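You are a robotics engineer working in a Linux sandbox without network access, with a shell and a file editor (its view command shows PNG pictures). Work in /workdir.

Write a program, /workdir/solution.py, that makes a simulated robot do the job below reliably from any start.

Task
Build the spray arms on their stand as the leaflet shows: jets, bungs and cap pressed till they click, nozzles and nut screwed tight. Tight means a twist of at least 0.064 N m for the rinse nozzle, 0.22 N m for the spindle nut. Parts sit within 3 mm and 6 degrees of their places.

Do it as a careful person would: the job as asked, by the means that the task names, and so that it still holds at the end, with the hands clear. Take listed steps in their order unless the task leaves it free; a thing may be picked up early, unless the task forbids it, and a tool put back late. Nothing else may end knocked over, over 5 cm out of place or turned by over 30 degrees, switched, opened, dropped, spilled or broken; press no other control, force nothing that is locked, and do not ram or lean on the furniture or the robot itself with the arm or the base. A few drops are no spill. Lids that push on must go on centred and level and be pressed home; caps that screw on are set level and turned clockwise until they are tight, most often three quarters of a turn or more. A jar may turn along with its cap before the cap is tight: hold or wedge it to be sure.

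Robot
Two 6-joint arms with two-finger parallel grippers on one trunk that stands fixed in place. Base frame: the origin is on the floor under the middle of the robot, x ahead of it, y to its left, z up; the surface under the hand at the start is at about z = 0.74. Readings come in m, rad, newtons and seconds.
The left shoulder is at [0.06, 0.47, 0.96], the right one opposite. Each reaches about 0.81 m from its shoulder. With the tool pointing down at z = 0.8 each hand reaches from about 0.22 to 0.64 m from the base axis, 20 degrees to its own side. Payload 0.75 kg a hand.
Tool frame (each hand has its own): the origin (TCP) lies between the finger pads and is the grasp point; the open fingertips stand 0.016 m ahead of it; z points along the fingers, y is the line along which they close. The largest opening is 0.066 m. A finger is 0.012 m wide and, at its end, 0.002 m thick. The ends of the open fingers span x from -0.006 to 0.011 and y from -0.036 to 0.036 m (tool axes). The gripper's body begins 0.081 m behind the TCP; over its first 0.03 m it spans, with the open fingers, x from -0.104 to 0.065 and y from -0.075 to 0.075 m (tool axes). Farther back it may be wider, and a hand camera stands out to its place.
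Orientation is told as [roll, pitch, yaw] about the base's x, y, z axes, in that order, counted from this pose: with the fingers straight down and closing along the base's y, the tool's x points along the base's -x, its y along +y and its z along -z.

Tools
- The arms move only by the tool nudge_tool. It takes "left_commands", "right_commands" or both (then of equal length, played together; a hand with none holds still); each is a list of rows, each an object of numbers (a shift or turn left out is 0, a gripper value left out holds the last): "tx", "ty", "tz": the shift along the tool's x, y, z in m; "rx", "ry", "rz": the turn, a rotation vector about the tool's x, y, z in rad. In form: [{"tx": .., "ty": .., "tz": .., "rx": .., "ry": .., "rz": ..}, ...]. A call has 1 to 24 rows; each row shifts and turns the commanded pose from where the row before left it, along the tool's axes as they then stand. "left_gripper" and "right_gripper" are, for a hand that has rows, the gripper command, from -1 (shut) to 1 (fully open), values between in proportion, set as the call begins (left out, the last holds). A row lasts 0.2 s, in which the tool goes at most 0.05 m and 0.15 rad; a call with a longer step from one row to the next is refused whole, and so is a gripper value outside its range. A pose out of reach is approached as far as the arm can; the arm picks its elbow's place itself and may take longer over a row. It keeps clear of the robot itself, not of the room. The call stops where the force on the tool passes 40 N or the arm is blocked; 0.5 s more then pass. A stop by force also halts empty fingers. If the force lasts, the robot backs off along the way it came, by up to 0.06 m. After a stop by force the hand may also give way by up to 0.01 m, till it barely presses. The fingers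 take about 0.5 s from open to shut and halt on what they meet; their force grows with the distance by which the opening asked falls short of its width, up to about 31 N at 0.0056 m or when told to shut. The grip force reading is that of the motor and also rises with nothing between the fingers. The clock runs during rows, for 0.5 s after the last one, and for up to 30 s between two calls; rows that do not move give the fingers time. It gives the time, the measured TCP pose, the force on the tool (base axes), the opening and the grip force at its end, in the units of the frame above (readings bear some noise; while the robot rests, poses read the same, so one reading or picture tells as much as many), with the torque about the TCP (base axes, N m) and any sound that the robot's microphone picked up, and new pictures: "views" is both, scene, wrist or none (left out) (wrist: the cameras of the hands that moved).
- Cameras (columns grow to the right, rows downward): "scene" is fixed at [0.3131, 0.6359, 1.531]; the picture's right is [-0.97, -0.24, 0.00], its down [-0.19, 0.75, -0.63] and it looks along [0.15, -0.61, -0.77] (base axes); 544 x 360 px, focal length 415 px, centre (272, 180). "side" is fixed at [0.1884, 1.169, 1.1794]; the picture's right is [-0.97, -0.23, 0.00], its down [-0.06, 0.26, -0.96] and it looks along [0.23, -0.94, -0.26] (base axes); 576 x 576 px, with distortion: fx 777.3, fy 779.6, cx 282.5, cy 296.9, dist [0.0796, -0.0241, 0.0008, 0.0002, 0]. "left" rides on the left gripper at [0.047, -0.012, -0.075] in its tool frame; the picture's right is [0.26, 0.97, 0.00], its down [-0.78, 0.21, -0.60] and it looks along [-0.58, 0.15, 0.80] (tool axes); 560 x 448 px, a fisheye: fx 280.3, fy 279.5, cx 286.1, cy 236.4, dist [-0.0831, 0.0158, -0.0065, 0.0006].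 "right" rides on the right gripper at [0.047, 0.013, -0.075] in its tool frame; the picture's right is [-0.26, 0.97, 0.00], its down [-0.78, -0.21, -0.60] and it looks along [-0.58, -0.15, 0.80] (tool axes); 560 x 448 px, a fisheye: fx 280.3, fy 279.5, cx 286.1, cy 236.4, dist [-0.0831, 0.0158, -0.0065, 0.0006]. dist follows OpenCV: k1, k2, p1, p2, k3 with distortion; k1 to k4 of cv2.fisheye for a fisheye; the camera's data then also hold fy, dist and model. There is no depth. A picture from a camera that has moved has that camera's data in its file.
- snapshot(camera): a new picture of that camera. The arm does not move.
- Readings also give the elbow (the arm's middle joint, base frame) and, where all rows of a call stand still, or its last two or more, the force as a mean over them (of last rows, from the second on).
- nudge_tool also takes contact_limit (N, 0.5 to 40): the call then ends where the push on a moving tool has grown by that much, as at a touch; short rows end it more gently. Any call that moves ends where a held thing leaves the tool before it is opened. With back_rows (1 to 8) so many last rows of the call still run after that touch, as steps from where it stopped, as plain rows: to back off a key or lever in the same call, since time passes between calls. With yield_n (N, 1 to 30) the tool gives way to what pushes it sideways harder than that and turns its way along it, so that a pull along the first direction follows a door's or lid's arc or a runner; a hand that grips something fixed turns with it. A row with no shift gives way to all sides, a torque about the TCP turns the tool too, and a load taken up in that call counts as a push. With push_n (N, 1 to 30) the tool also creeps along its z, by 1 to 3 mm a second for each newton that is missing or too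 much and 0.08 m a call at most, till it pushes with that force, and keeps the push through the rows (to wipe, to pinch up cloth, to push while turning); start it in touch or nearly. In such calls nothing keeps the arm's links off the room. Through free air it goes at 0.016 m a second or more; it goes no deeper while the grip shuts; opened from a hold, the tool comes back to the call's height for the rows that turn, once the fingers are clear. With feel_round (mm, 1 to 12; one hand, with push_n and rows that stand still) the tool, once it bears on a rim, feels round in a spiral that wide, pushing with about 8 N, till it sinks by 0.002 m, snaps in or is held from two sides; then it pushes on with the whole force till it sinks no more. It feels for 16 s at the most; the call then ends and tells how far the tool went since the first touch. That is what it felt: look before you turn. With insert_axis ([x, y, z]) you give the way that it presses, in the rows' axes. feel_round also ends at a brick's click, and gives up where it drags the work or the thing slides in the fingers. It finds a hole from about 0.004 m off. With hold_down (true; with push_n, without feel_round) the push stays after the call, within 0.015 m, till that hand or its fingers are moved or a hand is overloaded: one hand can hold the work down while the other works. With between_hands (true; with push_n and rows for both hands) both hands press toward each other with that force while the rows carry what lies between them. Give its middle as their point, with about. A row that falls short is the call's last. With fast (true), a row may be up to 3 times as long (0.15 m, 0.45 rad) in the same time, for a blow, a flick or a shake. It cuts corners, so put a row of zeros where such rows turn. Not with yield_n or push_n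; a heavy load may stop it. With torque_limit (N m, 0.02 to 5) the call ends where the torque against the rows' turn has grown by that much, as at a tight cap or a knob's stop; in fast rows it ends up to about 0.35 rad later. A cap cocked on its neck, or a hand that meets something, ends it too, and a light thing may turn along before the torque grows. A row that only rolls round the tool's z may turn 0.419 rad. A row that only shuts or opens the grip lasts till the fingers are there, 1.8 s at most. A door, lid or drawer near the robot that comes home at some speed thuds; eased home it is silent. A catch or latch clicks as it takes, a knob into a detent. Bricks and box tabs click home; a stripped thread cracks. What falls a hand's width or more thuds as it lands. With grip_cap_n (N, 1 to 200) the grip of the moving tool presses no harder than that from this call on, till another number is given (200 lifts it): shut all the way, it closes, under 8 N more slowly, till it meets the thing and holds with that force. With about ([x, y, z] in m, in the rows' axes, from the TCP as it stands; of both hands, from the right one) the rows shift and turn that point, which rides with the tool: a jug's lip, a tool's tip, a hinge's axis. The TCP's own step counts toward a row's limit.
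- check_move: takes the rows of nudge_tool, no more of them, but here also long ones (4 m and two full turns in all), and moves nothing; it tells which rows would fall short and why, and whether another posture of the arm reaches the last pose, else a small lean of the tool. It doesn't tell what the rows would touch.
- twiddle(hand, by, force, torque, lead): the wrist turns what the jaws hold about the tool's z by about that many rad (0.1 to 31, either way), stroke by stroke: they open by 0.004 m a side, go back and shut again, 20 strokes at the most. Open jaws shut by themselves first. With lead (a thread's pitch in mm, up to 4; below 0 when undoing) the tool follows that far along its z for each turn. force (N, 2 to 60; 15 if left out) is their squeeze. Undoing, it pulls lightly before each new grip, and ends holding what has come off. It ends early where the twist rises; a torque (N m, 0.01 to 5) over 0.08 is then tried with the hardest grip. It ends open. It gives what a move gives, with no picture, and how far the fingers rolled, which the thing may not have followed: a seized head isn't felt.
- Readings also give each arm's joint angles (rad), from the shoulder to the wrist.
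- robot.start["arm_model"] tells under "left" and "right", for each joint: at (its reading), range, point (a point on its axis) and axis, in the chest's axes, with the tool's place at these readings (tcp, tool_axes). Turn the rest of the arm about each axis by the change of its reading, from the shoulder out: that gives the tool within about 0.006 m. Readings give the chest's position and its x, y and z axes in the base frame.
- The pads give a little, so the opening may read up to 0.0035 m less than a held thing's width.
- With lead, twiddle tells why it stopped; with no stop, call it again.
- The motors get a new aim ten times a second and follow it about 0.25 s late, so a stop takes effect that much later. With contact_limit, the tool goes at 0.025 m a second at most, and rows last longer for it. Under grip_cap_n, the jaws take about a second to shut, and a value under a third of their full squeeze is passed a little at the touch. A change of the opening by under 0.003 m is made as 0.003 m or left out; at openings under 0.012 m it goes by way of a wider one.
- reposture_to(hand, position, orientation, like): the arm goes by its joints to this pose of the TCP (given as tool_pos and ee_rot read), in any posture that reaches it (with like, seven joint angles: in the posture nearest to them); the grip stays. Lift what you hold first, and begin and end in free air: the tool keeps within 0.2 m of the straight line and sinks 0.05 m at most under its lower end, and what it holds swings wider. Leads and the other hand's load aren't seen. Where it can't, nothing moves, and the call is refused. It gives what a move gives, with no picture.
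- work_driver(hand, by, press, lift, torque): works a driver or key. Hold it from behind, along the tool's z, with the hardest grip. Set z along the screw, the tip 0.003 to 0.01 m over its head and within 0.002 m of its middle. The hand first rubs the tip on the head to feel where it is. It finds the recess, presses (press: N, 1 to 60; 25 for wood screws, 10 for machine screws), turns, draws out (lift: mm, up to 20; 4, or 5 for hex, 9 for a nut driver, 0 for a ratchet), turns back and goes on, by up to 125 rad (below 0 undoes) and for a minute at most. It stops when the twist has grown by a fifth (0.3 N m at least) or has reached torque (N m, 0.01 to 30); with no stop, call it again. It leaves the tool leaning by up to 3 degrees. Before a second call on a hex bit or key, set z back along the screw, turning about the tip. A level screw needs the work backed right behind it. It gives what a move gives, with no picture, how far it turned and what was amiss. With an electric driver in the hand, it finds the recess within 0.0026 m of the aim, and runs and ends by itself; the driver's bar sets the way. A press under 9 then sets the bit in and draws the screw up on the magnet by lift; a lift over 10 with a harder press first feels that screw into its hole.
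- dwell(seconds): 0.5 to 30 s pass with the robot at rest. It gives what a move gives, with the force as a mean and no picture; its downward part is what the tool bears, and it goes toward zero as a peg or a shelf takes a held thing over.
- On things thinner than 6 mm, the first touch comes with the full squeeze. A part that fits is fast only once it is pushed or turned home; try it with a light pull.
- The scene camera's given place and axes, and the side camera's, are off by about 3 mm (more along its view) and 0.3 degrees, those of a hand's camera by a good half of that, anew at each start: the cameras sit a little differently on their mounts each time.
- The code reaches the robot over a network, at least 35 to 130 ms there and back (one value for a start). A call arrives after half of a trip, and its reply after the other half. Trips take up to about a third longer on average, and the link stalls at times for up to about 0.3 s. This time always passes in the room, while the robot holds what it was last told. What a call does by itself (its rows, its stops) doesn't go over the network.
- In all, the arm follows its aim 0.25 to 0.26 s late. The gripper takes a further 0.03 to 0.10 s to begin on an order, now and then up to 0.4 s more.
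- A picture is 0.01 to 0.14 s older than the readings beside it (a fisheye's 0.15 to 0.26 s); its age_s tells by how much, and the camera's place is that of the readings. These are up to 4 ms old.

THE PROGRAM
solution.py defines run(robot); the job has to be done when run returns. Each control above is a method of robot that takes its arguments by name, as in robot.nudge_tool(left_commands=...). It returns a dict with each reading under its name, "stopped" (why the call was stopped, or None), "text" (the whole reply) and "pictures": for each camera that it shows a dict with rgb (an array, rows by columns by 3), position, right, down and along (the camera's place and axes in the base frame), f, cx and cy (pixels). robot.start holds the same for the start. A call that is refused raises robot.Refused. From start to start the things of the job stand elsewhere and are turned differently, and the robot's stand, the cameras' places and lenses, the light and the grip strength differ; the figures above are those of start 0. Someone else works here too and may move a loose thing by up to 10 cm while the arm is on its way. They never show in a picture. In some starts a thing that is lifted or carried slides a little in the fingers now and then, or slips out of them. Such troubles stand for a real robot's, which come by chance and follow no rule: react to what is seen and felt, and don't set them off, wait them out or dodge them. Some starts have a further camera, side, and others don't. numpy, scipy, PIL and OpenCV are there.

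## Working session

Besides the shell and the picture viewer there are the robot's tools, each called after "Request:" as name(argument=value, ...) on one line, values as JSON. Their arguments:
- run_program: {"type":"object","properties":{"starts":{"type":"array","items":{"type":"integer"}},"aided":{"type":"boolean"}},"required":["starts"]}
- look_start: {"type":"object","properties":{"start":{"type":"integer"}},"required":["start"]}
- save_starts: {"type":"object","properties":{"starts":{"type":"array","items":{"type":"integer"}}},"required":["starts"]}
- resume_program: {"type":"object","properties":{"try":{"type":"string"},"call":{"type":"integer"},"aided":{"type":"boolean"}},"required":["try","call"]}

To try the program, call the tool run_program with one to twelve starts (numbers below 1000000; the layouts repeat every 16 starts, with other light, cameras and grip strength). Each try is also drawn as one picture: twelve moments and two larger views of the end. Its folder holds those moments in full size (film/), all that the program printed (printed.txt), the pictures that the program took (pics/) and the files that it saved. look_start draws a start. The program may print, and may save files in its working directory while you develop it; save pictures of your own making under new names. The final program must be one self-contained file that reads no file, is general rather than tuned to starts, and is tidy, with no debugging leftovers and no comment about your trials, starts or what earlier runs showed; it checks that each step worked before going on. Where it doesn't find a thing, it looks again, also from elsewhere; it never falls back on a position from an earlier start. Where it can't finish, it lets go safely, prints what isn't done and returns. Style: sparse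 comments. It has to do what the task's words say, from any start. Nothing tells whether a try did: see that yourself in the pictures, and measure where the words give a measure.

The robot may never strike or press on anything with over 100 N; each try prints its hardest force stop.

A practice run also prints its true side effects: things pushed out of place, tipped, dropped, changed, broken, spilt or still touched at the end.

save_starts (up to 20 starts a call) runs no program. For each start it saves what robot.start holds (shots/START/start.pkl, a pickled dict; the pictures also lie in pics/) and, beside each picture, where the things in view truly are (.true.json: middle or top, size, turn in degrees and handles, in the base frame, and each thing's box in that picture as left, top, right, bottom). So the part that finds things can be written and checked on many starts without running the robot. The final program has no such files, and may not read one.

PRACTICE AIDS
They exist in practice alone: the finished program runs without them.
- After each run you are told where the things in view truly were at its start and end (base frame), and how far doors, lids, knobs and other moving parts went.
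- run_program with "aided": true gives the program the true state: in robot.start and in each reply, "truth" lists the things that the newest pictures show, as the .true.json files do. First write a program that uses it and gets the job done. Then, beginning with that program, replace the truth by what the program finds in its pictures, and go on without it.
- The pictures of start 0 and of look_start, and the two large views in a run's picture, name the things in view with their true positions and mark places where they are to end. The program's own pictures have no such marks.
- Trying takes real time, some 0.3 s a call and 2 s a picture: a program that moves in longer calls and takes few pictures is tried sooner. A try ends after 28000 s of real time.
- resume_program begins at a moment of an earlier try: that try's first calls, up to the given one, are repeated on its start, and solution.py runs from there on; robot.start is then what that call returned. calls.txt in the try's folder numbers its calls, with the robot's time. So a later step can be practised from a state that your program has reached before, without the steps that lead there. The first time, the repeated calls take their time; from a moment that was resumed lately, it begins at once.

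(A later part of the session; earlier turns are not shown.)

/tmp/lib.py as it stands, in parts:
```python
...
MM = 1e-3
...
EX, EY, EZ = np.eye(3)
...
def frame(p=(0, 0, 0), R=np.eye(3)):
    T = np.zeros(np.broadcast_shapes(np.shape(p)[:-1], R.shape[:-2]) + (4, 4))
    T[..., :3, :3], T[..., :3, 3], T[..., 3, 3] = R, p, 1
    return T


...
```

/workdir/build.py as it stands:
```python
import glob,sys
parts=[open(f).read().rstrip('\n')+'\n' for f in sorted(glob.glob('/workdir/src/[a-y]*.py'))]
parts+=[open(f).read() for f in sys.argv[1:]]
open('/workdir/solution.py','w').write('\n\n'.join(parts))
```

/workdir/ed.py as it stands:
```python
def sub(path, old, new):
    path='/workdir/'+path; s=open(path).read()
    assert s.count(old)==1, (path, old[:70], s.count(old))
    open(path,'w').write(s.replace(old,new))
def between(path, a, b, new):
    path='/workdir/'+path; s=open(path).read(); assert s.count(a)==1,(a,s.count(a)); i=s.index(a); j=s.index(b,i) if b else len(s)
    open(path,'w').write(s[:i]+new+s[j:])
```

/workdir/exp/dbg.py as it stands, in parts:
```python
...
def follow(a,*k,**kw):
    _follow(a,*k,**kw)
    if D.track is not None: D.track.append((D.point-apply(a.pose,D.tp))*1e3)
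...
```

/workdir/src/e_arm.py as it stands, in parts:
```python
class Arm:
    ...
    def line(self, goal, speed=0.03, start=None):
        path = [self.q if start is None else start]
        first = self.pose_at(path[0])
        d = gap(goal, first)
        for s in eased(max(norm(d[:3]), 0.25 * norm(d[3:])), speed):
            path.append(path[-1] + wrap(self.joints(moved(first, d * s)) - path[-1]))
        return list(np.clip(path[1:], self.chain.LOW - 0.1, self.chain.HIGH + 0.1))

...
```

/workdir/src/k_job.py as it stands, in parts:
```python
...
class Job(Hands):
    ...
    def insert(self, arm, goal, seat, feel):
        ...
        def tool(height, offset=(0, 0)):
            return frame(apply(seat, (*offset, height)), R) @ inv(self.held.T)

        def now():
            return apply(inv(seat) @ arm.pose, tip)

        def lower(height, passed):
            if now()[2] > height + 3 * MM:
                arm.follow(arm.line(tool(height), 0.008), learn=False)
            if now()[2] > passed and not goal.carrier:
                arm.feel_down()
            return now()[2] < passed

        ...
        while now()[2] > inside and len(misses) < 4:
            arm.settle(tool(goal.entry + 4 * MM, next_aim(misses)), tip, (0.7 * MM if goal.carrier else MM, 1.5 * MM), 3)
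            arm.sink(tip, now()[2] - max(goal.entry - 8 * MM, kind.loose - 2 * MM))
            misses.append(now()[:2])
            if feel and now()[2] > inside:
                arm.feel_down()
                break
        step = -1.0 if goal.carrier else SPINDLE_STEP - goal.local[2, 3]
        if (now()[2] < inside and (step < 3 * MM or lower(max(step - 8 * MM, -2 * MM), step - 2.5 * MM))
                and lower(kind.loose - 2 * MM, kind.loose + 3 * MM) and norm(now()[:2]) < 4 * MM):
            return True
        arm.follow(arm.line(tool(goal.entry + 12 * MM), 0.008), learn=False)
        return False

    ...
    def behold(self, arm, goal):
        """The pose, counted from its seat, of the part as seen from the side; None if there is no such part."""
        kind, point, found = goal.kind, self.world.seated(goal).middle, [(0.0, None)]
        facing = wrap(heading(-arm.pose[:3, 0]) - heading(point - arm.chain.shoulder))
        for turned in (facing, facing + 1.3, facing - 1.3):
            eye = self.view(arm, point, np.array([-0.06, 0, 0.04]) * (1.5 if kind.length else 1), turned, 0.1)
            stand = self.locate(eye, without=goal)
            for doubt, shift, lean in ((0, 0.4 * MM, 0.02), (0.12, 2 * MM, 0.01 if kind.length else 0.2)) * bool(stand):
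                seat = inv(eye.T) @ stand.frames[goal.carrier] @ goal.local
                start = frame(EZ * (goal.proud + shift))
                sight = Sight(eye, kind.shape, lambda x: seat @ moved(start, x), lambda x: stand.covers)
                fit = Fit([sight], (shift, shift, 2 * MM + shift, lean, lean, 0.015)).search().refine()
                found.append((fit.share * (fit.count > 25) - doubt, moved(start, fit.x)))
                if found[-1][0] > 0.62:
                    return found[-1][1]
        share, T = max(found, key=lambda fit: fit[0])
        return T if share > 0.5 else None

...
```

```bash
cd /workdir && python3 - <<'EOF'
from ed import *
K='src/k_job.py'
sub(K,'''        def lower(height, passed):
            if now()[2] > height + 3 * MM:
                arm.follow(arm.line(tool(height), 0.008), learn=False)
            if now()[2] > passed and not goal.carrier:
''','''        def lower(height, passed, feel):
            if now()[2] > height + 3 * MM:
                arm.follow(arm.line(tool(height), 0.008), learn=False)
            if feel and now()[2] > passed:
''')
sub(K,"step - 2.5 * MM))\n                and lower(kind.loose - 2 * MM, kind.loose + 3 * MM) and","step - 2.5 * MM, True))\n                and lower(kind.loose - 2 * MM, kind.loose + 3 * MM, feel) and")
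sub(K,"start = frame(EZ * (goal.proud + shift))","start = frame(EZ * ((goal.proud if goal.filled else kind.loose) + shift))")
EOF
python3 build.py && (python3 p1.py 0 1 2 3 4 5 6 7 > v/p1a.txt 2>&1 & python3 p1.py 8 9 10 11 12 13 14 15 > v/p1b.txt 2>&1; wait) ; cat v/p1a.txt v/p1b.txt | cut -c1-700
```

```text
0 (379,-8,88) 1.4 -l0-> (362,15,93) 1.2 0.6s
    rin: r-15/0.2>-15/0.6 wid: l0/0.1>0/0.1 jet: l0/0.1>0/0.1 l5/0.1>5/0.2 l15/0.3>15/0.5 lL50/2.2>-40/1.3 lL35/1.7>-55/2.1 lL35/2.5>-55/2.1 bun: l0/0.1>0/0.1 l25/0.5>25/0.7 spa: r0/0.1>0/0.2 nar: r0/0.4>0/0.2 noz: r0/0.1>0/0.1[r t0 5.8] r0/0.1>0/0.1[r t-15 3.1] r10/0.1>10/0.3[l t0 5.6] rL-40/1.1>50/1.8[l t20 2.3] rin: r5/0.1>5/0.1 nut: r9/0.2>5/0.1[r t0 5.6] cap: r5/0.2>5/0.1 5s
1 (568,17,68) 22.6 -l-10-> (430,2,82) 2.7 0.5s
    rin: r20/0.4>20/0.4 wid: l10/0.2>10/0.3 jet: l0/0.1>0/0.1 l0/0.1>0/0.2 l5/0.1>5/0.2 l15/0.3>15/0.5 lL45/1.7>-45/1.6 lL50/2.3>-40/1.5 bun: l10/0.3>10/0.2 l35/0.9>35/1.5 spa: r10/0.2>10/0.2 nar: r-10/0.7>-10/0.4 noz: r0/0.1>0/0.1[r t0 5.6] r0/0.1>0/0.2[r t0 5.8] r15/0.2>15/0.4[r t25 1.9] r25/0.5>25/0.7[r t35 1.6] rin: r10/0.2>10/0.2 nut: STUCK cap: r10/0.5>10/0.2 5s
2 (471,30,85) 5.4 -l0-> (364,33,86) 1.1 0.6s
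    rin: r20/0.4>20/0.4 wid: l0/0.1>0/0.1 jet: l0/0.1>0/0.1 l0/0.1>0/0.1 l5/0.1>5/0.2 l10/0.2>10/0.4 lL-5/1.2e>L(376,324) lL-40/1.2>50/1.8 lL-20/7.4e>L(376,324) lL-40/1.2>50/1.8 bun: l0/0.1>0/0.1 l25/0.8>25/0.6 spa: r5/0.2>5/0.2 nar: r-5/0.4>-5/0.3 noz: r0/0.1>0/0.1[l t-15 3.1] r0/0.1>0/0.2[r t0 5.8] rL0/0.1>L(376,-323) rL-40/1.1>50/1.7[l t0 5.6] rF45/1.8>L(376,-323) rL-40/1.1>50/1.8[l t20 2.3] rin: r5/0.1>5/0.2 nut: r10/0.3>10/0.1[l t0 5.8] cap: r5/0.3>5/0.2 24s
3 (497,-65,6) 10.4 -r0-> (389,-23,-5) 1.3 0.5s
    rin: r-15/0.2>-15/0.5 wid: l-5/0.1>-5/0.3 jet: l0/0.1>0/0.1 l0/0.1>0/0.2 l5/0.1>5/0.2 l10/0.2>10/0.5 lL45/1.8>-45/1.6 lL45/3.4>-45/1.6 bun: l0/0.1>0/0.1 l30/0.7>30/1.1 spa: r0/0.1>0/0.1 nar: r0/0.3>0/0.1 noz: r0/0.1>0/0.1[r t0 5.6] r0/0.1>0/0.1[r t0 5.8] rL-35/1.0>55/2.2[l t0 5.8] rL5/0.1>L(376,-371) rL-40/1.1>50/1.7[l t0 5.6] rin: r0/0.1>0/0.1 nut: r25/0.8>25/0.5[r t0 5.6] cap: r0/0.4>0/0.1 11s
4 (480,-85,34) 5.5 -r0-> (373,-44,12) 1.4 0.5s
    rin: r-15/0.2>-15/0.5 wid: l-20/0.6>-20/0.6 jet: l5/0.1>5/0.2 l5/0.1>5/0.2 l5/0.1>5/0.3 lL40/1.9>-50/1.8 lL30/1.7>-60/2.7 lL0/0.2>L(376,380) lL-40/1.2>50/1.8 bun: l-5/0.1>-5/0.3 l20/0.4>20/0.8 spa: r0/0.1>0/0.1 nar: r0/0.5>0/0.1 noz: r0/0.1>0/0.1[r t0 5.8] r0/0.1>0/0.2[r t0 5.6] rL-40/1.2>50/1.9[l t0 5.8] rL30/1.0>-60/2.3[r t0 5.6] rin: r0/0.1>0/0.1 nut: r0/0.1>0/0.1[r t0 5.8] cap: r0/0.2>0/0.1 14s
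5 (484,6,174) 5.6 -l0-> (400,8,176) 1.2 0.6s
    rin: r20/0.4>20/0.4 wid: l0/0.1>0/0.2 jet: l0/0.1>0/0.1 l0/0.1>0/0.1 l0/0.1>0/0.2 lL45/2.0>-45/1.5 lL0/0.3e>L(408,300) lL-40/1.2>50/1.9 lL-5/0.3e>L(384,292) lL-40/1.2>50/1.8 bun: l0/0.1>0/0.1 l25/0.5>25/0.8 spa: r5/0.2>5/0.2 nar: r5/0.7>5/0.2 noz: r0/0.1>0/0.1[r t0 5.6] r0/0.1>0/0.1[r t0 5.8] rL5/0.1>L(376,-323) rL-40/1.1>50/1.8[l t0 5.8] rL10/0.3>L(376,-323) rL-40/1.1>50/1.7[l t0 5.6] rin: r5/0.1>5/0.1 nut: r5/0.3>5/0.1[l t0 5.8] cap: r5/0.4>5/0.2 25s
6 (503,-13,118) 10.4 -r0-> (392,19,99) 1.4 0.6s
    rin: r20/0.4>20/0.4 wid: l0/0.1>0/0.1 jet: l0/0.1>0/0.1 l0/0.1>0/0.1 l0/0.1>0/0.1 lL-40/1.3>50/1.9 lL0/0.2>L(384,332) lL50/1.9>-40/1.4 bun: l10/0.4>10/0.2 lL-40/1.1>50/1.9 spa: r10/0.2>10/0.2 nar: r-5/0.3>-5/0.3 noz: r0/0.1>0/0.1[r t15 5.6] r0/0.1>0/0.1[r t0 5.6] r15/0.3>15/0.4[l t5 2.8] r-25/0.5>-25/0.9[l t20 1.9] rin: r10/0.2>10/0.2 nut: r10/0.3>10/0.2[l t0 5.8] cap: r5/0.4>5/0.2 13s
7 (471,-29,94) 6.4 -r0-> (363,-4,87) 1.3 0.6s
    rin: r-15/0.2>-15/0.5 wid: l0/0.1>0/0.2 jet: l0/0.1>0/0.1 l0/0.1>0/0.1 l0/0.1>0/0.1 l5/0.1>5/0.3 l10/0.1>10/0.4 lL0/0.2e>L(296,-67) rL45/1.6>-45/1.5 bun: l0/0.1>0/0.1 l35/1.0>35/1.1 spa: r0/0.2>0/0.1 nar: r0/0.5>0/0.2 noz: r0/0.1>0/0.1[r t-15 3.1] r0/0.1>0/0.1[r t0 5.8] r5/0.1>5/0.2[r t5 2.8] r-10/0.1>-10/0.5[r t25 2.1] rin: r0/0.1>0/0.1 nut: r15/0.3>15/0.2[r t0 5.6] cap: r0/0.2>0/0.1 16s
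8 (504,71,5) 8.7 -l0-> (394,33,11) 1.2 0.6s
    rin: r20/0.4>20/0.4 wid: l0/0.1>0/0.1 jet: l0/0.1>0/0.1 l0/0.1>0/0.1 l0/0.1>0/0.2 lL-40/1.3>50/1.8 lL0/0.3e>L(384,372) lL-40/1.2>50/1.8 lF45/1.6>L(384,372) lL-40/1.2>50/1.8 bun: l0/0.1>0/0.1 l10/0.2>10/0.4 spa: r10/0.2>10/0.2 nar: r-10/1.2>-10/0.4 noz: r0/0.1>0/0.1[r t0 5.6] r0/0.2>0/0.1[r t0 5.6] rL10/0.7e>L(400,-275) rL-40/1.1>50/1.7[l t0 5.6] rL30/7.0e>L(400,-275) rL-40/1.1>50/1.8[l t0 5.6] rin: r10/0.2>10/0.2 nut: r25/1.1>25/0.4[l t0 5.8] cap: r10/0.8>10/0.2 23s
9 (501,-17,8) 7.0 -r0-> (394,-3,1) 1.0 0.5s
    rin: r-15/0.2>-15/0.6 wid: l5/0.1>5/0.2 jet: l0/0.1>0/0.1 l0/0.1>0/0.1 l0/0.1>0/0.2 l10/0.2>10/0.3 lL45/3.1>-45/1.5 lL30/4.3>-60/2.5 bun: l0/0.1>0/0.1 l25/0.5>25/0.7 spa: r5/0.1>5/0.1 nar: r0/0.6>0/0.2 noz: r0/0.1>0/0.1[r t0 5.8] r0/0.1>0/0.1[r t0 5.6] rL-40/1.3>50/1.7[l t0 5.6] rF-40/2.0>L(400,-331) rL-40/1.1>50/1.8[l t0 5.8] rin: r5/0.1>5/0.1 nut: r5/0.9>5/0.1[r t0 5.6] cap: r0/0.4>0/0.2 20s
10 (582,-17,90) 28.3 -r20-> (426,10,84) 2.7 0.6s
    rin: r20/0.4>20/0.4 wid: l5/0.2>5/0.2 jet: l0/0.1>0/0.1 l0/0.1>0/0.1 l0/0.1>0/0.2 l10/0.2>10/0.4 lL35/1.8>-55/2.4 lL0/0.2>L(384,420) lL-40/1.2>50/2.0 bun: l0/0.1>0/0.1 l35/1.0>35/1.2 spa: r10/0.3>10/0.2 nar: r-10/1.5>-10/0.5 noz: r0/0.1>0/0.1[r t0 5.8] r5/0.1>5/0.2[r t0 5.6] rL-40/1.2>50/1.7[l t25 1.9] rL5/0.1>L(416,-331) rL-40/1.1>50/1.8[r t40 1.6] rin: r10/0.2>10/0.2 nut: r30/2.4>30/0.6[l t5 2.6] cap: r10/0.8>10/0.2 21s
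11 (494,-23,93) 8.4 -r5-> (362,-25,92) 1.6 0.7s
    rin: r-15/0.2>-15/0.5 wid: l5/0.2>5/0.2 jet: l0/0.1>0/0.1 l0/0.1>0/0.1 l0/0.1>0/0.1 lL-40/1.4>50/1.9 lL50/2.2>-40/1.4 lL-15/1.3e>L(392,260) lL-45/1.8>45/2.0 bun: l0/0.1>0/0.1 lL10/0.2e>L(304,-91) rL45/1.5>-45/1.5 spa: r0/0.1>0/0.1 nar: r0/0.4>0/0.1 noz: r0/0.1>0/0.1[r t0 5.6] r-5/0.1>-5/0.1[r t-15 3.1] r0/0.1>0/0.2[r t0 5.6] r10/0.1>10/0.3[r t20 2.1] rin: r0/0.1>0/0.1 nut: r5/0.2>5/0.1[r t0 5.8] cap: r0/0.2>0/0.1 23s
12 (537,-30,89) 14.4 -r5-> (380,-2,84) 1.3 0.7s
    rin: r20/0.4>20/0.4 wid: l0/0.1>0/0.2 jet: l0/0.1>0/0.1 l0/0.1>0/0.1 l0/0.2>0/0.1 lL0/0.2e>L(384,260) lL-40/1.2>50/1.9 lL-25/1.8e>L(384,260) lL45/1.6>-45/1.8 lL-5/3.3>L(384,260) lL45/1.6>-45/1.6 bun: l15/0.6>15/0.3 lF45/1.5>L(392,268) lL-45/1.4>45/2.2 spa: r5/0.1>5/0.1 nar: r0/0.3>0/0.2 noz: r0/0.1>0/0.1[r t0 5.6] r0/0.1>0/0.1[r t0 3.3] r5/0.1>5/0.3[r t10 2.4] r15/0.3>15/0.4[r t25 1.9] rin: r0/0.1>0/0.1 nut: r5/0.4>5/0.1[r t0 5.6] cap: r0/0.3>0/0.1 24s
13 (515,-60,97) 10.7 -r0-> (359,-18,85) 1.3 0.6s
    rin: r-15/0.2>-15/0.5 wid: l0/0.1>0/0.2 jet: l0/0.1>0/0.1 l0/0.1>0/0.1 l0/0.1>0/0.1 l15/0.3>15/0.4 lL-40/1.8>50/1.8 lF-40/1.5>L(392,260) lL-45/1.8>45/2.1 bun: l0/0.1>0/0.1 l30/0.7>30/1.0 spa: r0/0.1>0/0.1 nar: r0/0.4>0/0.1 noz: r0/0.1>0/0.1[r t0 5.8] r0/0.1>0/0.2[r t0 5.8] r0/0.1>0/0.1[r t-20 3.1] rF-40/1.3>L(376,-379) rL-40/1.1>50/1.8[r t15 2.1] rin: r0/0.1>0/0.1 nut: r0/0.1>0/0.1[r t0 5.6] cap: r0/0.3>0/0.1 26s
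14 (482,-16,170) 6.4 -r15-> (398,-3,170) 1.3 0.7s
    rin: r-15/0.2>-15/0.6 wid: l5/0.1>5/0.2 jet: l0/0.1>0/0.1 l0/0.1>0/0.1 l0/0.1>0/0.2 l10/0.1>10/0.4 lL45/1.7>-45/1.6 lL-40/1.3>50/2.1 bun: l0/0.1>0/0.1 l30/0.7>30/1.0 spa: r5/0.1>5/0.1 nar: r5/0.5>5/0.2 noz: r0/0.1>0/0.1[r t0 5.8] r0/0.1>0/0.1[r t0 5.6] r15/0.2>15/0.3[l t0 5.6] rF45/1.6>L(376,-371) rL-40/1.1>50/1.8[l t0 5.6] rin: r5/0.1>5/0.1 nut: r5/0.1>5/0.1[r t0 5.6] cap: r5/0.4>5/0.1 17s
15 (613,-91,85) 27.3 -r10-> (433,-69,84) 4.9 0.6s
    rin: r-15/0.3>-15/0.5 wid: l-25/1.4>-25/1.0 jet: l5/0.2>5/0.2 l10/0.2>10/0.3 l15/0.5>15/0.4 lL45/3.2>-45/1.8 lL5/0.3e>L(376,4) rL40/1.3>-50/1.8 lL-20/1.1e>L(376,4) rL40/1.3>-50/1.8 bun: l-28/1.2>-35/1.0 lL5/0.3e>L(376,4) rL40/1.2>-50/1.8 spa: r5/0.2>5/0.1 nar: r0/0.6>0/0.1 noz: r0/0.1>0/0.1[r t0 5.8] r0/0.1>0/0.1[r t0 5.6] r5/0.3>5/0.2[r t5 3.5] r15/0.2>15/0.4[r t25 2.1] rin: r0/0.1>0/0.1 nut: r35/1.3>35/0.8[r t0 5.8] cap: r0/0.5>0/0.1 17s
```

```bash
cd /workdir && python3 build.py exp/dbg.py
```

```text
(no output)
```

Request:
run_program(starts=[0,2,3,4,5,7,8,10,12,15], aided=true)

```text
start 0: the program ran to its end; ended at 1579 s after 745 calls; force stops 0; side effects: none; picture: runs/028_start0/film.png
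truly, at the start (base frame, m): spindle stand middle [0.46, -0.044, 0.801], turned -90.0 degrees; wide wash arm middle [0.446, 0.291, 0.753], turned 0.0 degrees; narrow rinse arm middle [0.44, -0.387, 0.751], turned 0.0 degrees; bearing ring middle [0.44, -0.268, 0.755], turned 90.0 degrees; bearing ring middle [0.44, -0.322, 0.755], turned 90.0 degrees; spacer sleeve middle [0.366, -0.335, 0.754], turned 13.0 degrees; wash jet middle [0.333, 0.218, 0.751], turned -66.0 degrees; wash jet middle [0.371, 0.179, 0.756], turned 90.0 degrees; wash jet middle [0.4, 0.249, 0.751], turned -153.0 degrees; wash jet middle [0.421, 0.179, 0.756], turned 90.0 degrees; wash jet middle [0.45, 0.223, 0.751], turned -123.0 degrees; wash jet middle [0.471, 0.179, 0.756], turned 90.0 degrees; end bung middle [0.508, 0.24, 0.754], turned -103.0 degrees; end bung middle [0.524, 0.112, 0.75], turned 56.0 degrees; rinse nozzle middle [0.284, -0.188, 0.75], turned 81.0 degrees; rinse nozzle middle [0.385, -0.449, 0.749], turned -178.0 degrees
truly, at the end (base frame, m): spindle stand middle [0.389, -0.013, 0.801], turned -117.0 degrees; wide wash arm middle [0.389, -0.013, 0.781], turned -117.0 degrees; narrow rinse arm middle [0.389, -0.013, 0.817], turned -28.0 degrees; bearing ring middle [0.389, -0.014, 0.828], turned 150.0 degrees; bearing ring middle [0.389, -0.014, 0.768], turned 175.0 degrees; spacer sleeve middle [0.389, -0.013, 0.8], turned 75.0 degrees; wash jet middle [0.371, -0.049, 0.793], turned -174.0 degrees; wash jet middle [0.408, 0.022, 0.793], turned 14.0 degrees; wash jet middle [0.422, 0.051, 0.793], turned 121.0 degrees; wash jet middle [0.341, -0.106, 0.793], turned 122.0 degrees; wash jet middle [0.437, 0.079, 0.793], turned -178.0 degrees; wash jet middle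 [0.356, -0.077, 0.793], turned 85.0 degrees; end bung middle [0.452, 0.107, 0.793], turned 114.0 degrees; end bung middle [0.327, -0.134, 0.793], turned 52.0 degrees; rinse nozzle middle [0.337, 0.014, 0.827], turned 52.0 degrees; rinse nozzle middle [0.44, -0.04, 0.827], turned -84.0 degrees
undone [] t 1579

start 2: the program ran to its end; ended at 2296 s after 1093 calls; force stops 0; side effects: none; picture: runs/028_start2/film.png
truly, at the start (base frame, m): spindle stand middle [0.465, 0.033, 0.801], turned -95.0 degrees; wide wash arm middle [0.44, 0.332, 0.753], turned 0.0 degrees; narrow rinse arm middle [0.44, -0.337, 0.751], turned 0.0 degrees; bearing ring middle [0.44, -0.218, 0.755], turned 90.0 degrees; bearing ring middle [0.44, -0.272, 0.755], turned 90.0 degrees; spacer sleeve middle [0.5, -0.218, 0.754], turned 90.0 degrees; wash jet middle [0.365, 0.265, 0.756], turned 90.0 degrees; wash jet middle [0.365, 0.22, 0.756], turned 90.0 degrees; wash jet middle [0.415, 0.394, 0.747], turned -167.0 degrees; wash jet middle [0.415, 0.22, 0.756], turned 90.0 degrees; wash jet middle [0.437, 0.264, 0.751], turned -62.0 degrees; wash jet middle [0.465, 0.22, 0.756], turned 90.0 degrees; end bung middle [0.52, 0.265, 0.756], turned 90.0 degrees; end bung middle [0.625, 0.13, 0.75], turned -89.0 degrees; rinse nozzle middle [0.334, -0.14, 0.75], turned 38.0 degrees; rinse nozzle middle [0.413, -0.16, 0.749], turned 2.0 degrees
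truly, at the end (base frame, m): spindle stand middle [0.349, 0.048, 0.801], turned -95.0 degrees; wide wash arm middle [0.349, 0.048, 0.781], turned -95.0 degrees; narrow rinse arm middle [0.348, 0.049, 0.817], turned 175.0 degrees; bearing ring middle [0.349, 0.048, 0.768], turned 86.0 degrees; bearing ring middle [0.349, 0.048, 0.828], turned 26.0 degrees; spacer sleeve middle [0.349, 0.048, 0.8], turned 121.0 degrees; wash jet middle [0.352, 0.088, 0.793], turned 96.0 degrees; wash jet middle [0.355, 0.12, 0.793], turned 95.0 degrees; wash jet middle [0.34, -0.055, 0.793], turned 176.0 degrees; wash jet middle [0.357, 0.152, 0.793], turned 84.0 degrees; wash jet middle [0.345, 0.008, 0.793], turned 142.0 degrees; wash jet middle [0.343, -0.024, 0.793], turned 79.0 degrees; end bung middle [0.36, 0.184, 0.793], turned 25.0 degrees; end bung middle [0.338, -0.087, 0.793], turned -102.0 degrees; rinse nozzle middle [0.406, 0.044, 0.827], turned 55.0 degrees; rinse nozzle middle [0.466, 0.039, 0.827], turned 89.0 degrees
undone ['nut', 'cap'] t 2296

start 3: the program ran to its end; ended at 1833 s after 877 calls; force stops 0; side effects: none; picture: runs/028_start3/film.png
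truly, at the start (base frame, m): spindle stand middle [0.492, -0.065, 0.801], turned 6.0 degrees; wide wash arm middle [0.435, 0.283, 0.753], turned -3.0 degrees; narrow rinse arm middle [0.44, -0.387, 0.751], turned 0.0 degrees; bearing ring middle [0.44, -0.268, 0.755], turned 90.0 degrees; bearing ring middle [0.44, -0.322, 0.755], turned 90.0 degrees; spacer sleeve middle [0.5, -0.268, 0.754], turned 90.0 degrees; wash jet middle [0.374, 0.326, 0.753], turned -70.0 degrees; wash jet middle [0.354, 0.175, 0.756], turned 87.0 degrees; wash jet middle [0.474, 0.362, 0.747], turned 8.0 degrees; wash jet middle [0.403, 0.172, 0.756], turned 87.0 degrees; wash jet middle [0.456, 0.214, 0.756], turned 87.0 degrees; wash jet middle [0.453, 0.169, 0.756], turned 87.0 degrees; end bung middle [0.511, 0.211, 0.756], turned 87.0 degrees; end bung middle [0.588, 0.091, 0.75], turned 110.0 degrees; rinse nozzle middle [0.38, -0.214, 0.75], turned -160.0 degrees; rinse nozzle middle [0.417, -0.423, 0.754], turned 136.0 degrees
truly, at the end (base frame, m): spindle stand middle [0.379, -0.036, 0.801], turned -8.0 degrees; wide wash arm middle [0.379, -0.035, 0.781], turned 172.0 degrees; narrow rinse arm middle [0.379, -0.035, 0.817], turned 82.0 degrees; bearing ring middle [0.379, -0.036, 0.828], turned 93.0 degrees; bearing ring middle [0.379, -0.036, 0.768], turned 173.0 degrees; spacer sleeve middle [0.379, -0.036, 0.8], turned 141.0 degrees; wash jet middle [0.418, -0.041, 0.793], turned 62.0 degrees; wash jet middle [0.482, -0.049, 0.793], turned 89.0 degrees; wash jet middle [0.45, -0.045, 0.793], turned -82.0 degrees; wash jet middle [0.275, -0.021, 0.793], turned 70.0 degrees; wash jet middle [0.307, -0.026, 0.793], turned 18.0 degrees; wash jet middle [0.339, -0.03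, 0.793], turned 99.0 degrees; end bung middle [0.244, -0.017, 0.793], turned 19.0 degrees; end bung middle [0.513, -0.054, 0.793], turned 133.0 degrees; rinse nozzle middle [0.363, -0.152, 0.827], turned -168.0 degrees; rinse nozzle middle [0.371, -0.093, 0.827], turned -141.0 degrees
undone [] t 1833

start 4: the program ran to its end; ended at 1858 s after 883 calls; force stops 0; side effects: none; picture: runs/028_start4/film.png
truly, at the start (base frame, m): spindle stand middle [0.48, -0.089, 0.801], turned 34.0 degrees; wide wash arm middle [0.442, 0.245, 0.753], turned 0.0 degrees; narrow rinse arm middle [0.44, -0.437, 0.751], turned 0.0 degrees; bearing ring middle [0.44, -0.318, 0.755], turned 90.0 degrees; bearing ring middle [0.44, -0.372, 0.755], turned 90.0 degrees; spacer sleeve middle [0.5, -0.318, 0.754], turned 90.0 degrees; wash jet middle [0.44, 0.194, 0.751], turned 95.0 degrees; wash jet middle [0.367, 0.133, 0.756], turned 90.0 degrees; wash jet middle [0.336, 0.201, 0.751], turned 53.0 degrees; wash jet middle [0.417, 0.133, 0.756], turned 90.0 degrees; wash jet middle [0.491, 0.191, 0.751], turned 137.0 degrees; wash jet middle [0.467, 0.133, 0.756], turned 90.0 degrees; end bung middle [0.416, 0.282, 0.754], turned -81.0 degrees; end bung middle [0.522, 0.133, 0.756], turned 90.0 degrees; rinse nozzle middle [0.395, -0.336, 0.754], turned 169.0 degrees; rinse nozzle middle [0.368, -0.264, 0.75], turned 175.0 degrees
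truly, at the end (base frame, m): spindle stand middle [0.374, -0.068, 0.801], turned 9.0 degrees; wide wash arm middle [0.374, -0.068, 0.781], turned -171.0 degrees; narrow rinse arm middle [0.374, -0.068, 0.817], turned 98.0 degrees; bearing ring middle [0.374, -0.068, 0.768], turned 150.0 degrees; bearing ring middle [0.375, -0.069, 0.828], turned 100.0 degrees; spacer sleeve middle [0.374, -0.069, 0.8], turned 119.0 degrees; wash jet middle [0.413, -0.062, 0.793], turned 98.0 degrees; wash jet middle [0.303, -0.079, 0.793], turned 70.0 degrees; wash jet middle [0.477, -0.052, 0.793], turned 153.0 degrees; wash jet middle [0.271, -0.084, 0.793], turned 57.0 degrees; wash jet middle [0.445, -0.057, 0.793], turned -11.0 degrees; wash jet middle [0.334, -0.074, 0.793], turned 97.0 degrees; end bung middle [0.24, -0.089, 0.793], turned -81.0 degrees; end bung middle [0.508, -0.047, 0.793], turned 59.0 degrees; rinse nozzle middle [0.383, -0.125, 0.827], turned -52.0 degrees; rinse nozzle middle [0.366, -0.01, 0.827], turned -175.0 degrees
undone ['nut', 'cap'] t 1858

start 5: the program ran to its end; ended at 2029 s after 840 calls; force stops 0; side effects: none; picture: runs/028_start5/film.png
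truly, at the start (base frame, m): spindle stand middle [0.485, 0.006, 0.801], turned 175.0 degrees; wide wash arm middle [0.431, 0.313, 0.753], turned 4.0 degrees; narrow rinse arm middle [0.44, -0.337, 0.751], turned 0.0 degrees; bearing ring middle [0.44, -0.218, 0.755], turned 90.0 degrees; bearing ring middle [0.44, -0.272, 0.755], turned 90.0 degrees; spacer sleeve middle [0.321, -0.194, 0.754], turned -111.0 degrees; wash jet middle [0.362, 0.266, 0.751], turned -24.0 degrees; wash jet middle [0.365, 0.195, 0.756], turned 94.0 degrees; wash jet middle [0.421, 0.396, 0.747], turned 11.0 degrees; wash jet middle [0.415, 0.199, 0.756], turned 94.0 degrees; wash jet middle [0.429, 0.248, 0.751], turned 46.0 degrees; wash jet middle [0.465, 0.203, 0.756], turned 94.0 degrees; end bung middle [0.516, 0.252, 0.756], turned 94.0 degrees; end bung middle [0.52, 0.207, 0.756], turned 94.0 degrees; rinse nozzle middle [0.476, -0.159, 0.749], turned 0.0 degrees; rinse nozzle middle [0.369, -0.155, 0.749], turned -1.0 degrees
truly, at the end (base frame, m): spindle stand middle [0.404, 0.009, 0.801], turned 177.0 degrees; wide wash arm middle [0.404, 0.01, 0.781], turned -3.0 degrees; narrow rinse arm middle [0.404, 0.01, 0.817], turned 87.0 degrees; bearing ring middle [0.405, 0.009, 0.768], turned 77.0 degrees; bearing ring middle [0.404, 0.009, 0.828], turned 127.0 degrees; spacer sleeve middle [0.405, 0.01, 0.8], turned -146.0 degrees; wash jet middle [0.508, 0.004, 0.793], turned 150.0 degrees; wash jet middle [0.332, 0.014, 0.793], turned 70.0 degrees; wash jet middle [0.476, 0.005, 0.793], turned -86.0 degrees; wash jet middle [0.3, 0.016, 0.793], turned 80.0 degrees; wash jet middle [0.444, 0.007, 0.793], turned -25.0 degrees; wash jet middle [0.364, 0.012, 0.793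], turned 82.0 degrees; end bung middle [0.268, 0.018, 0.793], turned 61.0 degrees; end bung middle [0.54, 0.001, 0.793], turned 0.0 degrees; rinse nozzle middle [0.407, 0.068, 0.827], turned -105.0 degrees; rinse nozzle middle [0.411, 0.128, 0.827], turned -6.0 degrees
undone [] t 2029

start 7: the program ran to its end; ended at 1938 s after 961 calls; force stops 1, the hardest at 40 N; side effects: none; picture: runs/028_start7/film.png
truly, at the start (base frame, m): spindle stand middle [0.472, -0.025, 0.801], turned -85.0 degrees; wide wash arm middle [0.44, 0.282, 0.753], turned 0.0 degrees; narrow rinse arm middle [0.44, -0.387, 0.751], turned 0.0 degrees; bearing ring middle [0.44, -0.268, 0.755], turned 90.0 degrees; bearing ring middle [0.44, -0.322, 0.755], turned 90.0 degrees; spacer sleeve middle [0.5, -0.214, 0.75], turned 0.0 degrees; wash jet middle [0.365, 0.215, 0.756], turned 90.0 degrees; wash jet middle [0.365, 0.17, 0.756], turned 90.0 degrees; wash jet middle [0.48, 0.344, 0.747], turned 98.0 degrees; wash jet middle [0.415, 0.17, 0.756], turned 90.0 degrees; wash jet middle [0.465, 0.215, 0.756], turned 90.0 degrees; wash jet middle [0.465, 0.17, 0.756], turned 90.0 degrees; end bung middle [0.52, 0.215, 0.756], turned 90.0 degrees; end bung middle [0.63, 0.093, 0.75], turned 41.0 degrees; rinse nozzle middle [0.315, -0.297, 0.754], turned 128.0 degrees; rinse nozzle middle [0.406, -0.197, 0.75], turned -8.0 degrees
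truly, at the end (base frame, m): spindle stand middle [0.465, -0.043, 0.801], turned -94.0 degrees; wide wash arm middle [0.465, -0.043, 0.781], turned 86.0 degrees; narrow rinse arm middle [0.466, -0.043, 0.817], turned -4.0 degrees; bearing ring middle [0.465, -0.044, 0.768], turned 166.0 degrees; bearing ring middle [0.465, -0.044, 0.828], turned 17.0 degrees; spacer sleeve middle [0.465, -0.044, 0.8], turned -34.0 degrees; wash jet middle [0.462, -0.083, 0.793], turned 176.0 degrees; wash jet middle [0.471, 0.061, 0.793], turned 77.0 degrees; wash jet middle [0.458, -0.147, 0.793], turned -116.0 degrees; wash jet middle [0.467, -0.003, 0.793], turned 36.0 degrees; wash jet middle [0.469, 0.029, 0.793], turned 76.0 degrees; wash jet middle [0.46, -0.115, 0.793], turned 136.0 degrees; end bung middle [0.473, 0.092, 0.793], turned -17.0 degrees; end bung middle [0.456, -0.179, 0.792], turned 51.0 degrees; rinse nozzle middle [0.583, -0.052, 0.827], turned -6.0 degrees; rinse nozzle middle [0.408, -0.039, 0.827], turned -43.0 degrees
undone [] t 1938

start 8: the program ran to its end; ended at 2563 s after 1015 calls; force stops 0; side effects: none; picture: runs/028_start8/film.png
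truly, at the start (base frame, m): spindle stand middle [0.504, 0.077, 0.801], turned 6.0 degrees; wide wash arm middle [0.49, 0.382, 0.753], turned 0.0 degrees; narrow rinse arm middle [0.49, -0.287, 0.751], turned 0.0 degrees; bearing ring middle [0.491, -0.168, 0.755], turned 91.0 degrees; bearing ring middle [0.49, -0.222, 0.755], turned 90.0 degrees; spacer sleeve middle [0.492, -0.097, 0.75], turned 133.0 degrees; wash jet middle [0.434, 0.324, 0.751], turned 3.0 degrees; wash jet middle [0.415, 0.27, 0.756], turned 90.0 degrees; wash jet middle [0.534, 0.327, 0.751], turned 114.0 degrees; wash jet middle [0.465, 0.27, 0.756], turned 90.0 degrees; wash jet middle [0.532, 0.45, 0.75], turned 87.0 degrees; wash jet middle [0.515, 0.27, 0.756], turned 90.0 degrees; end bung middle [0.57, 0.315, 0.756], turned 90.0 degrees; end bung middle [0.57, 0.27, 0.756], turned 90.0 degrees; rinse nozzle middle [0.39, -0.247, 0.754], turned 106.0 degrees; rinse nozzle middle [0.38, -0.19, 0.753], turned 21.0 degrees
truly, at the end (base frame, m): spindle stand middle [0.389, 0.006, 0.801], turned 6.0 degrees; wide wash arm middle [0.389, 0.007, 0.781], turned 6.0 degrees; narrow rinse arm middle [0.389, 0.007, 0.817], turned -84.0 degrees; bearing ring middle [0.482, -0.175, 0.759], turned 124.0 degrees; bearing ring middle [0.389, 0.007, 0.768], turned 77.0 degrees; spacer sleeve middle [0.389, 0.006, 0.8], turned 140.0 degrees; wash jet middle [0.429, 0.011, 0.793], turned 68.0 degrees; wash jet middle [0.318, -0.001, 0.793], turned 86.0 degrees; wash jet middle [0.461, 0.015, 0.793], turned -172.0 degrees; wash jet middle [0.286, -0.005, 0.793], turned 55.0 degrees; wash jet middle [0.492, 0.019, 0.793], turned -139.0 degrees; wash jet middle [0.349, 0.003, 0.793], turned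 125.0 degrees; end bung middle [0.254, -0.008, 0.794], turned 126.0 degrees; end bung middle [0.524, 0.022, 0.792], turned 129.0 degrees; rinse nozzle middle [0.395, -0.051, 0.827], turned 151.0 degrees; rinse nozzle middle [0.383, 0.065, 0.827], turned -5.0 degrees
undone ['ring', 'nut', 'cap'] t 2563

start 10: the program ran to its end; ended at 1939 s after 958 calls; force stops 0; side effects: none; picture: runs/028_start10/film.png
truly, at the start (base frame, m): spindle stand middle [0.582, -0.014, 0.801], turned -89.0 degrees; wide wash arm middle [0.54, 0.332, 0.753], turned 0.0 degrees; narrow rinse arm middle [0.532, -0.342, 0.751], turned 0.0 degrees; bearing ring middle [0.533, -0.223, 0.755], turned 90.0 degrees; bearing ring middle [0.533, -0.277, 0.755], turned 90.0 degrees; spacer sleeve middle [0.567, -0.156, 0.75], turned 136.0 degrees; wash jet middle [0.448, 0.293, 0.751], turned -49.0 degrees; wash jet middle [0.465, 0.22, 0.756], turned 90.0 degrees; wash jet middle [0.515, 0.265, 0.756], turned 90.0 degrees; wash jet middle [0.515, 0.22, 0.756], turned 90.0 degrees; wash jet middle [0.596, 0.263, 0.751], turned -57.0 degrees; wash jet middle [0.565, 0.22, 0.756], turned 90.0 degrees; end bung middle [0.514, 0.392, 0.75], turned -110.0 degrees; end bung middle [0.653, 0.135, 0.75], turned -57.0 degrees; rinse nozzle middle [0.485, -0.247, 0.754], turned -32.0 degrees; rinse nozzle middle [0.475, -0.408, 0.749], turned 9.0 degrees
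truly, at the end (base frame, m): spindle stand middle [0.441, 0.007, 0.801], turned -98.0 degrees; wide wash arm middle [0.441, 0.007, 0.781], turned -98.0 degrees; narrow rinse arm middle [0.441, 0.008, 0.817], turned 172.0 degrees; bearing ring middle [0.441, 0.008, 0.768], turned 91.0 degrees; bearing ring middle [0.441, 0.008, 0.828], turned 20.0 degrees; spacer sleeve middle [0.441, 0.007, 0.8], turned 165.0 degrees; wash jet middle [0.43, -0.064, 0.793], turned 142.0 degrees; wash jet middle [0.451, 0.079, 0.793], turned 51.0 degrees; wash jet middle [0.456, 0.11, 0.793], turned 61.0 degrees; wash jet middle [0.446, 0.047, 0.793], turned 21.0 degrees; wash jet middle [0.426, -0.096, 0.793], turned 75.0 degrees; wash jet middle [0.435, -0.032, 0.793], turned 0.0 degrees; end bung middle [0.46, 0.142, 0.793], turned 2.0 degrees; end bung middle [0.421, -0.127, 0.793], turned -78.0 degrees; rinse nozzle middle [0.324, 0.025, 0.827], turned -32.0 degrees; rinse nozzle middle [0.498, -0.001, 0.827], turned 5.0 degrees
undone [] t 1939

start 12: the program ran to its end; ended at 1923 s after 935 calls; force stops 1, the hardest at 42 N; side effects: none; picture: runs/028_start12/film.png
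truly, at the start (base frame, m): spindle stand middle [0.543, -0.031, 0.801], turned -90.0 degrees; wide wash arm middle [0.49, 0.282, 0.753], turned 0.0 degrees; narrow rinse arm middle [0.485, -0.395, 0.751], turned 2.0 degrees; bearing ring middle [0.481, -0.276, 0.755], turned 92.0 degrees; bearing ring middle [0.483, -0.33, 0.755], turned 92.0 degrees; spacer sleeve middle [0.545, -0.185, 0.75], turned -85.0 degrees; wash jet middle [0.44, 0.342, 0.747], turned 41.0 degrees; wash jet middle [0.415, 0.17, 0.756], turned 90.0 degrees; wash jet middle [0.445, 0.206, 0.751], turned -97.0 degrees; wash jet middle [0.465, 0.17, 0.756], turned 90.0 degrees; wash jet middle [0.528, 0.244, 0.751], turned -5.0 degrees; wash jet middle [0.515, 0.17, 0.756], turned 90.0 degrees; end bung middle [0.581, 0.246, 0.755], turned 159.0 degrees; end bung middle [0.572, 0.116, 0.75], turned -17.0 degrees; rinse nozzle middle [0.475, -0.195, 0.75], turned -157.0 degrees; rinse nozzle middle [0.532, -0.245, 0.754], turned -121.0 degrees
truly, at the end (base frame, m): spindle stand middle [0.395, -0.011, 0.801], turned -99.0 degrees; wide wash arm middle [0.395, -0.011, 0.781], turned -98.0 degrees; narrow rinse arm middle [0.395, -0.011, 0.817], turned -9.0 degrees; bearing ring middle [0.395, -0.011, 0.828], turned 25.0 degrees; bearing ring middle [0.394, -0.011, 0.768], turned 173.0 degrees; spacer sleeve middle [0.395, -0.01, 0.8], turned -65.0 degrees; wash jet middle [0.384, -0.083, 0.793], turned 126.0 degrees; wash jet middle [0.409, 0.092, 0.793], turned 102.0 degrees; wash jet middle [0.38, -0.114, 0.793], turned -176.0 degrees; wash jet middle [0.4, 0.028, 0.793], turned 40.0 degrees; wash jet middle [0.389, -0.051, 0.793], turned -179.0 degrees; wash jet middle [0.405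, 0.06, 0.793], turned 123.0 degrees; end bung middle [0.414, 0.123, 0.794], turned 81.0 degrees; end bung middle [0.375, -0.146, 0.793], turned -11.0 degrees; rinse nozzle middle [0.452, -0.02, 0.827], turned -156.0 degrees; rinse nozzle middle [0.511, -0.029, 0.827], turned -79.0 degrees
undone [] t 1923

start 15: the program ran to its end; ended at 2313 s after 929 calls; force stops 0; side effects: none; picture: runs/028_start15/film.png
truly, at the start (base frame, m): spindle stand middle [0.611, -0.085, 0.801], turned -93.0 degrees; wide wash arm middle [0.54, 0.224, 0.753], turned 4.0 degrees; narrow rinse arm middle [0.54, -0.437, 0.751], turned 0.0 degrees; bearing ring middle [0.54, -0.318, 0.755], turned 90.0 degrees; bearing ring middle [0.54, -0.372, 0.755], turned 90.0 degrees; spacer sleeve middle [0.6, -0.318, 0.754], turned 90.0 degrees; wash jet middle [0.557, 0.187, 0.751], turned 14.0 degrees; wash jet middle [0.473, 0.107, 0.756], turned 94.0 degrees; wash jet middle [0.617, 0.18, 0.751], turned 115.0 degrees; wash jet middle [0.523, 0.11, 0.756], turned 94.0 degrees; wash jet middle [0.519, 0.304, 0.747], turned 167.0 degrees; wash jet middle [0.573, 0.114, 0.756], turned 94.0 degrees; end bung middle [0.612, 0.304, 0.751], turned -175.0 degrees; end bung middle [0.628, 0.098, 0.755], turned 60.0 degrees; rinse nozzle middle [0.422, -0.336, 0.754], turned -124.0 degrees; rinse nozzle middle [0.538, -0.251, 0.75], turned 33.0 degrees
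truly, at the end (base frame, m): spindle stand middle [0.418, -0.085, 0.801], turned -103.0 degrees; wide wash arm middle [0.418, -0.084, 0.781], turned -104.0 degrees; narrow rinse arm middle [0.418, -0.085, 0.817], turned -14.0 degrees; bearing ring middle [0.544, -0.313, 0.756], turned 108.0 degrees; bearing ring middle [0.418, -0.085, 0.768], turned 99.0 degrees; spacer sleeve middle [0.418, -0.085, 0.8], turned 107.0 degrees; wash jet middle [0.401, -0.154, 0.793], turned -119.0 degrees; wash jet middle [0.442, 0.017, 0.793], turned 50.0 degrees; wash jet middle [0.394, -0.185, 0.793], turned -47.0 degrees; wash jet middle [0.435, -0.014, 0.793], turned 79.0 degrees; wash jet middle [0.409, -0.123, 0.794], turned -38.0 degrees; wash jet middle [0.427, -0.045, 0.793], turned 69.0 degrees; end bung middle [0.386, -0.216, 0.793], turned 24.0 degrees; end bung middle [0.45, 0.048, 0.793], turned 58.0 degrees; rinse nozzle middle [0.304, -0.057, 0.827], turned -108.0 degrees; rinse nozzle middle [0.533, -0.113, 0.827], turned 19.0 degrees
undone ['ring', 'nut', 'cap'] t 2313
```

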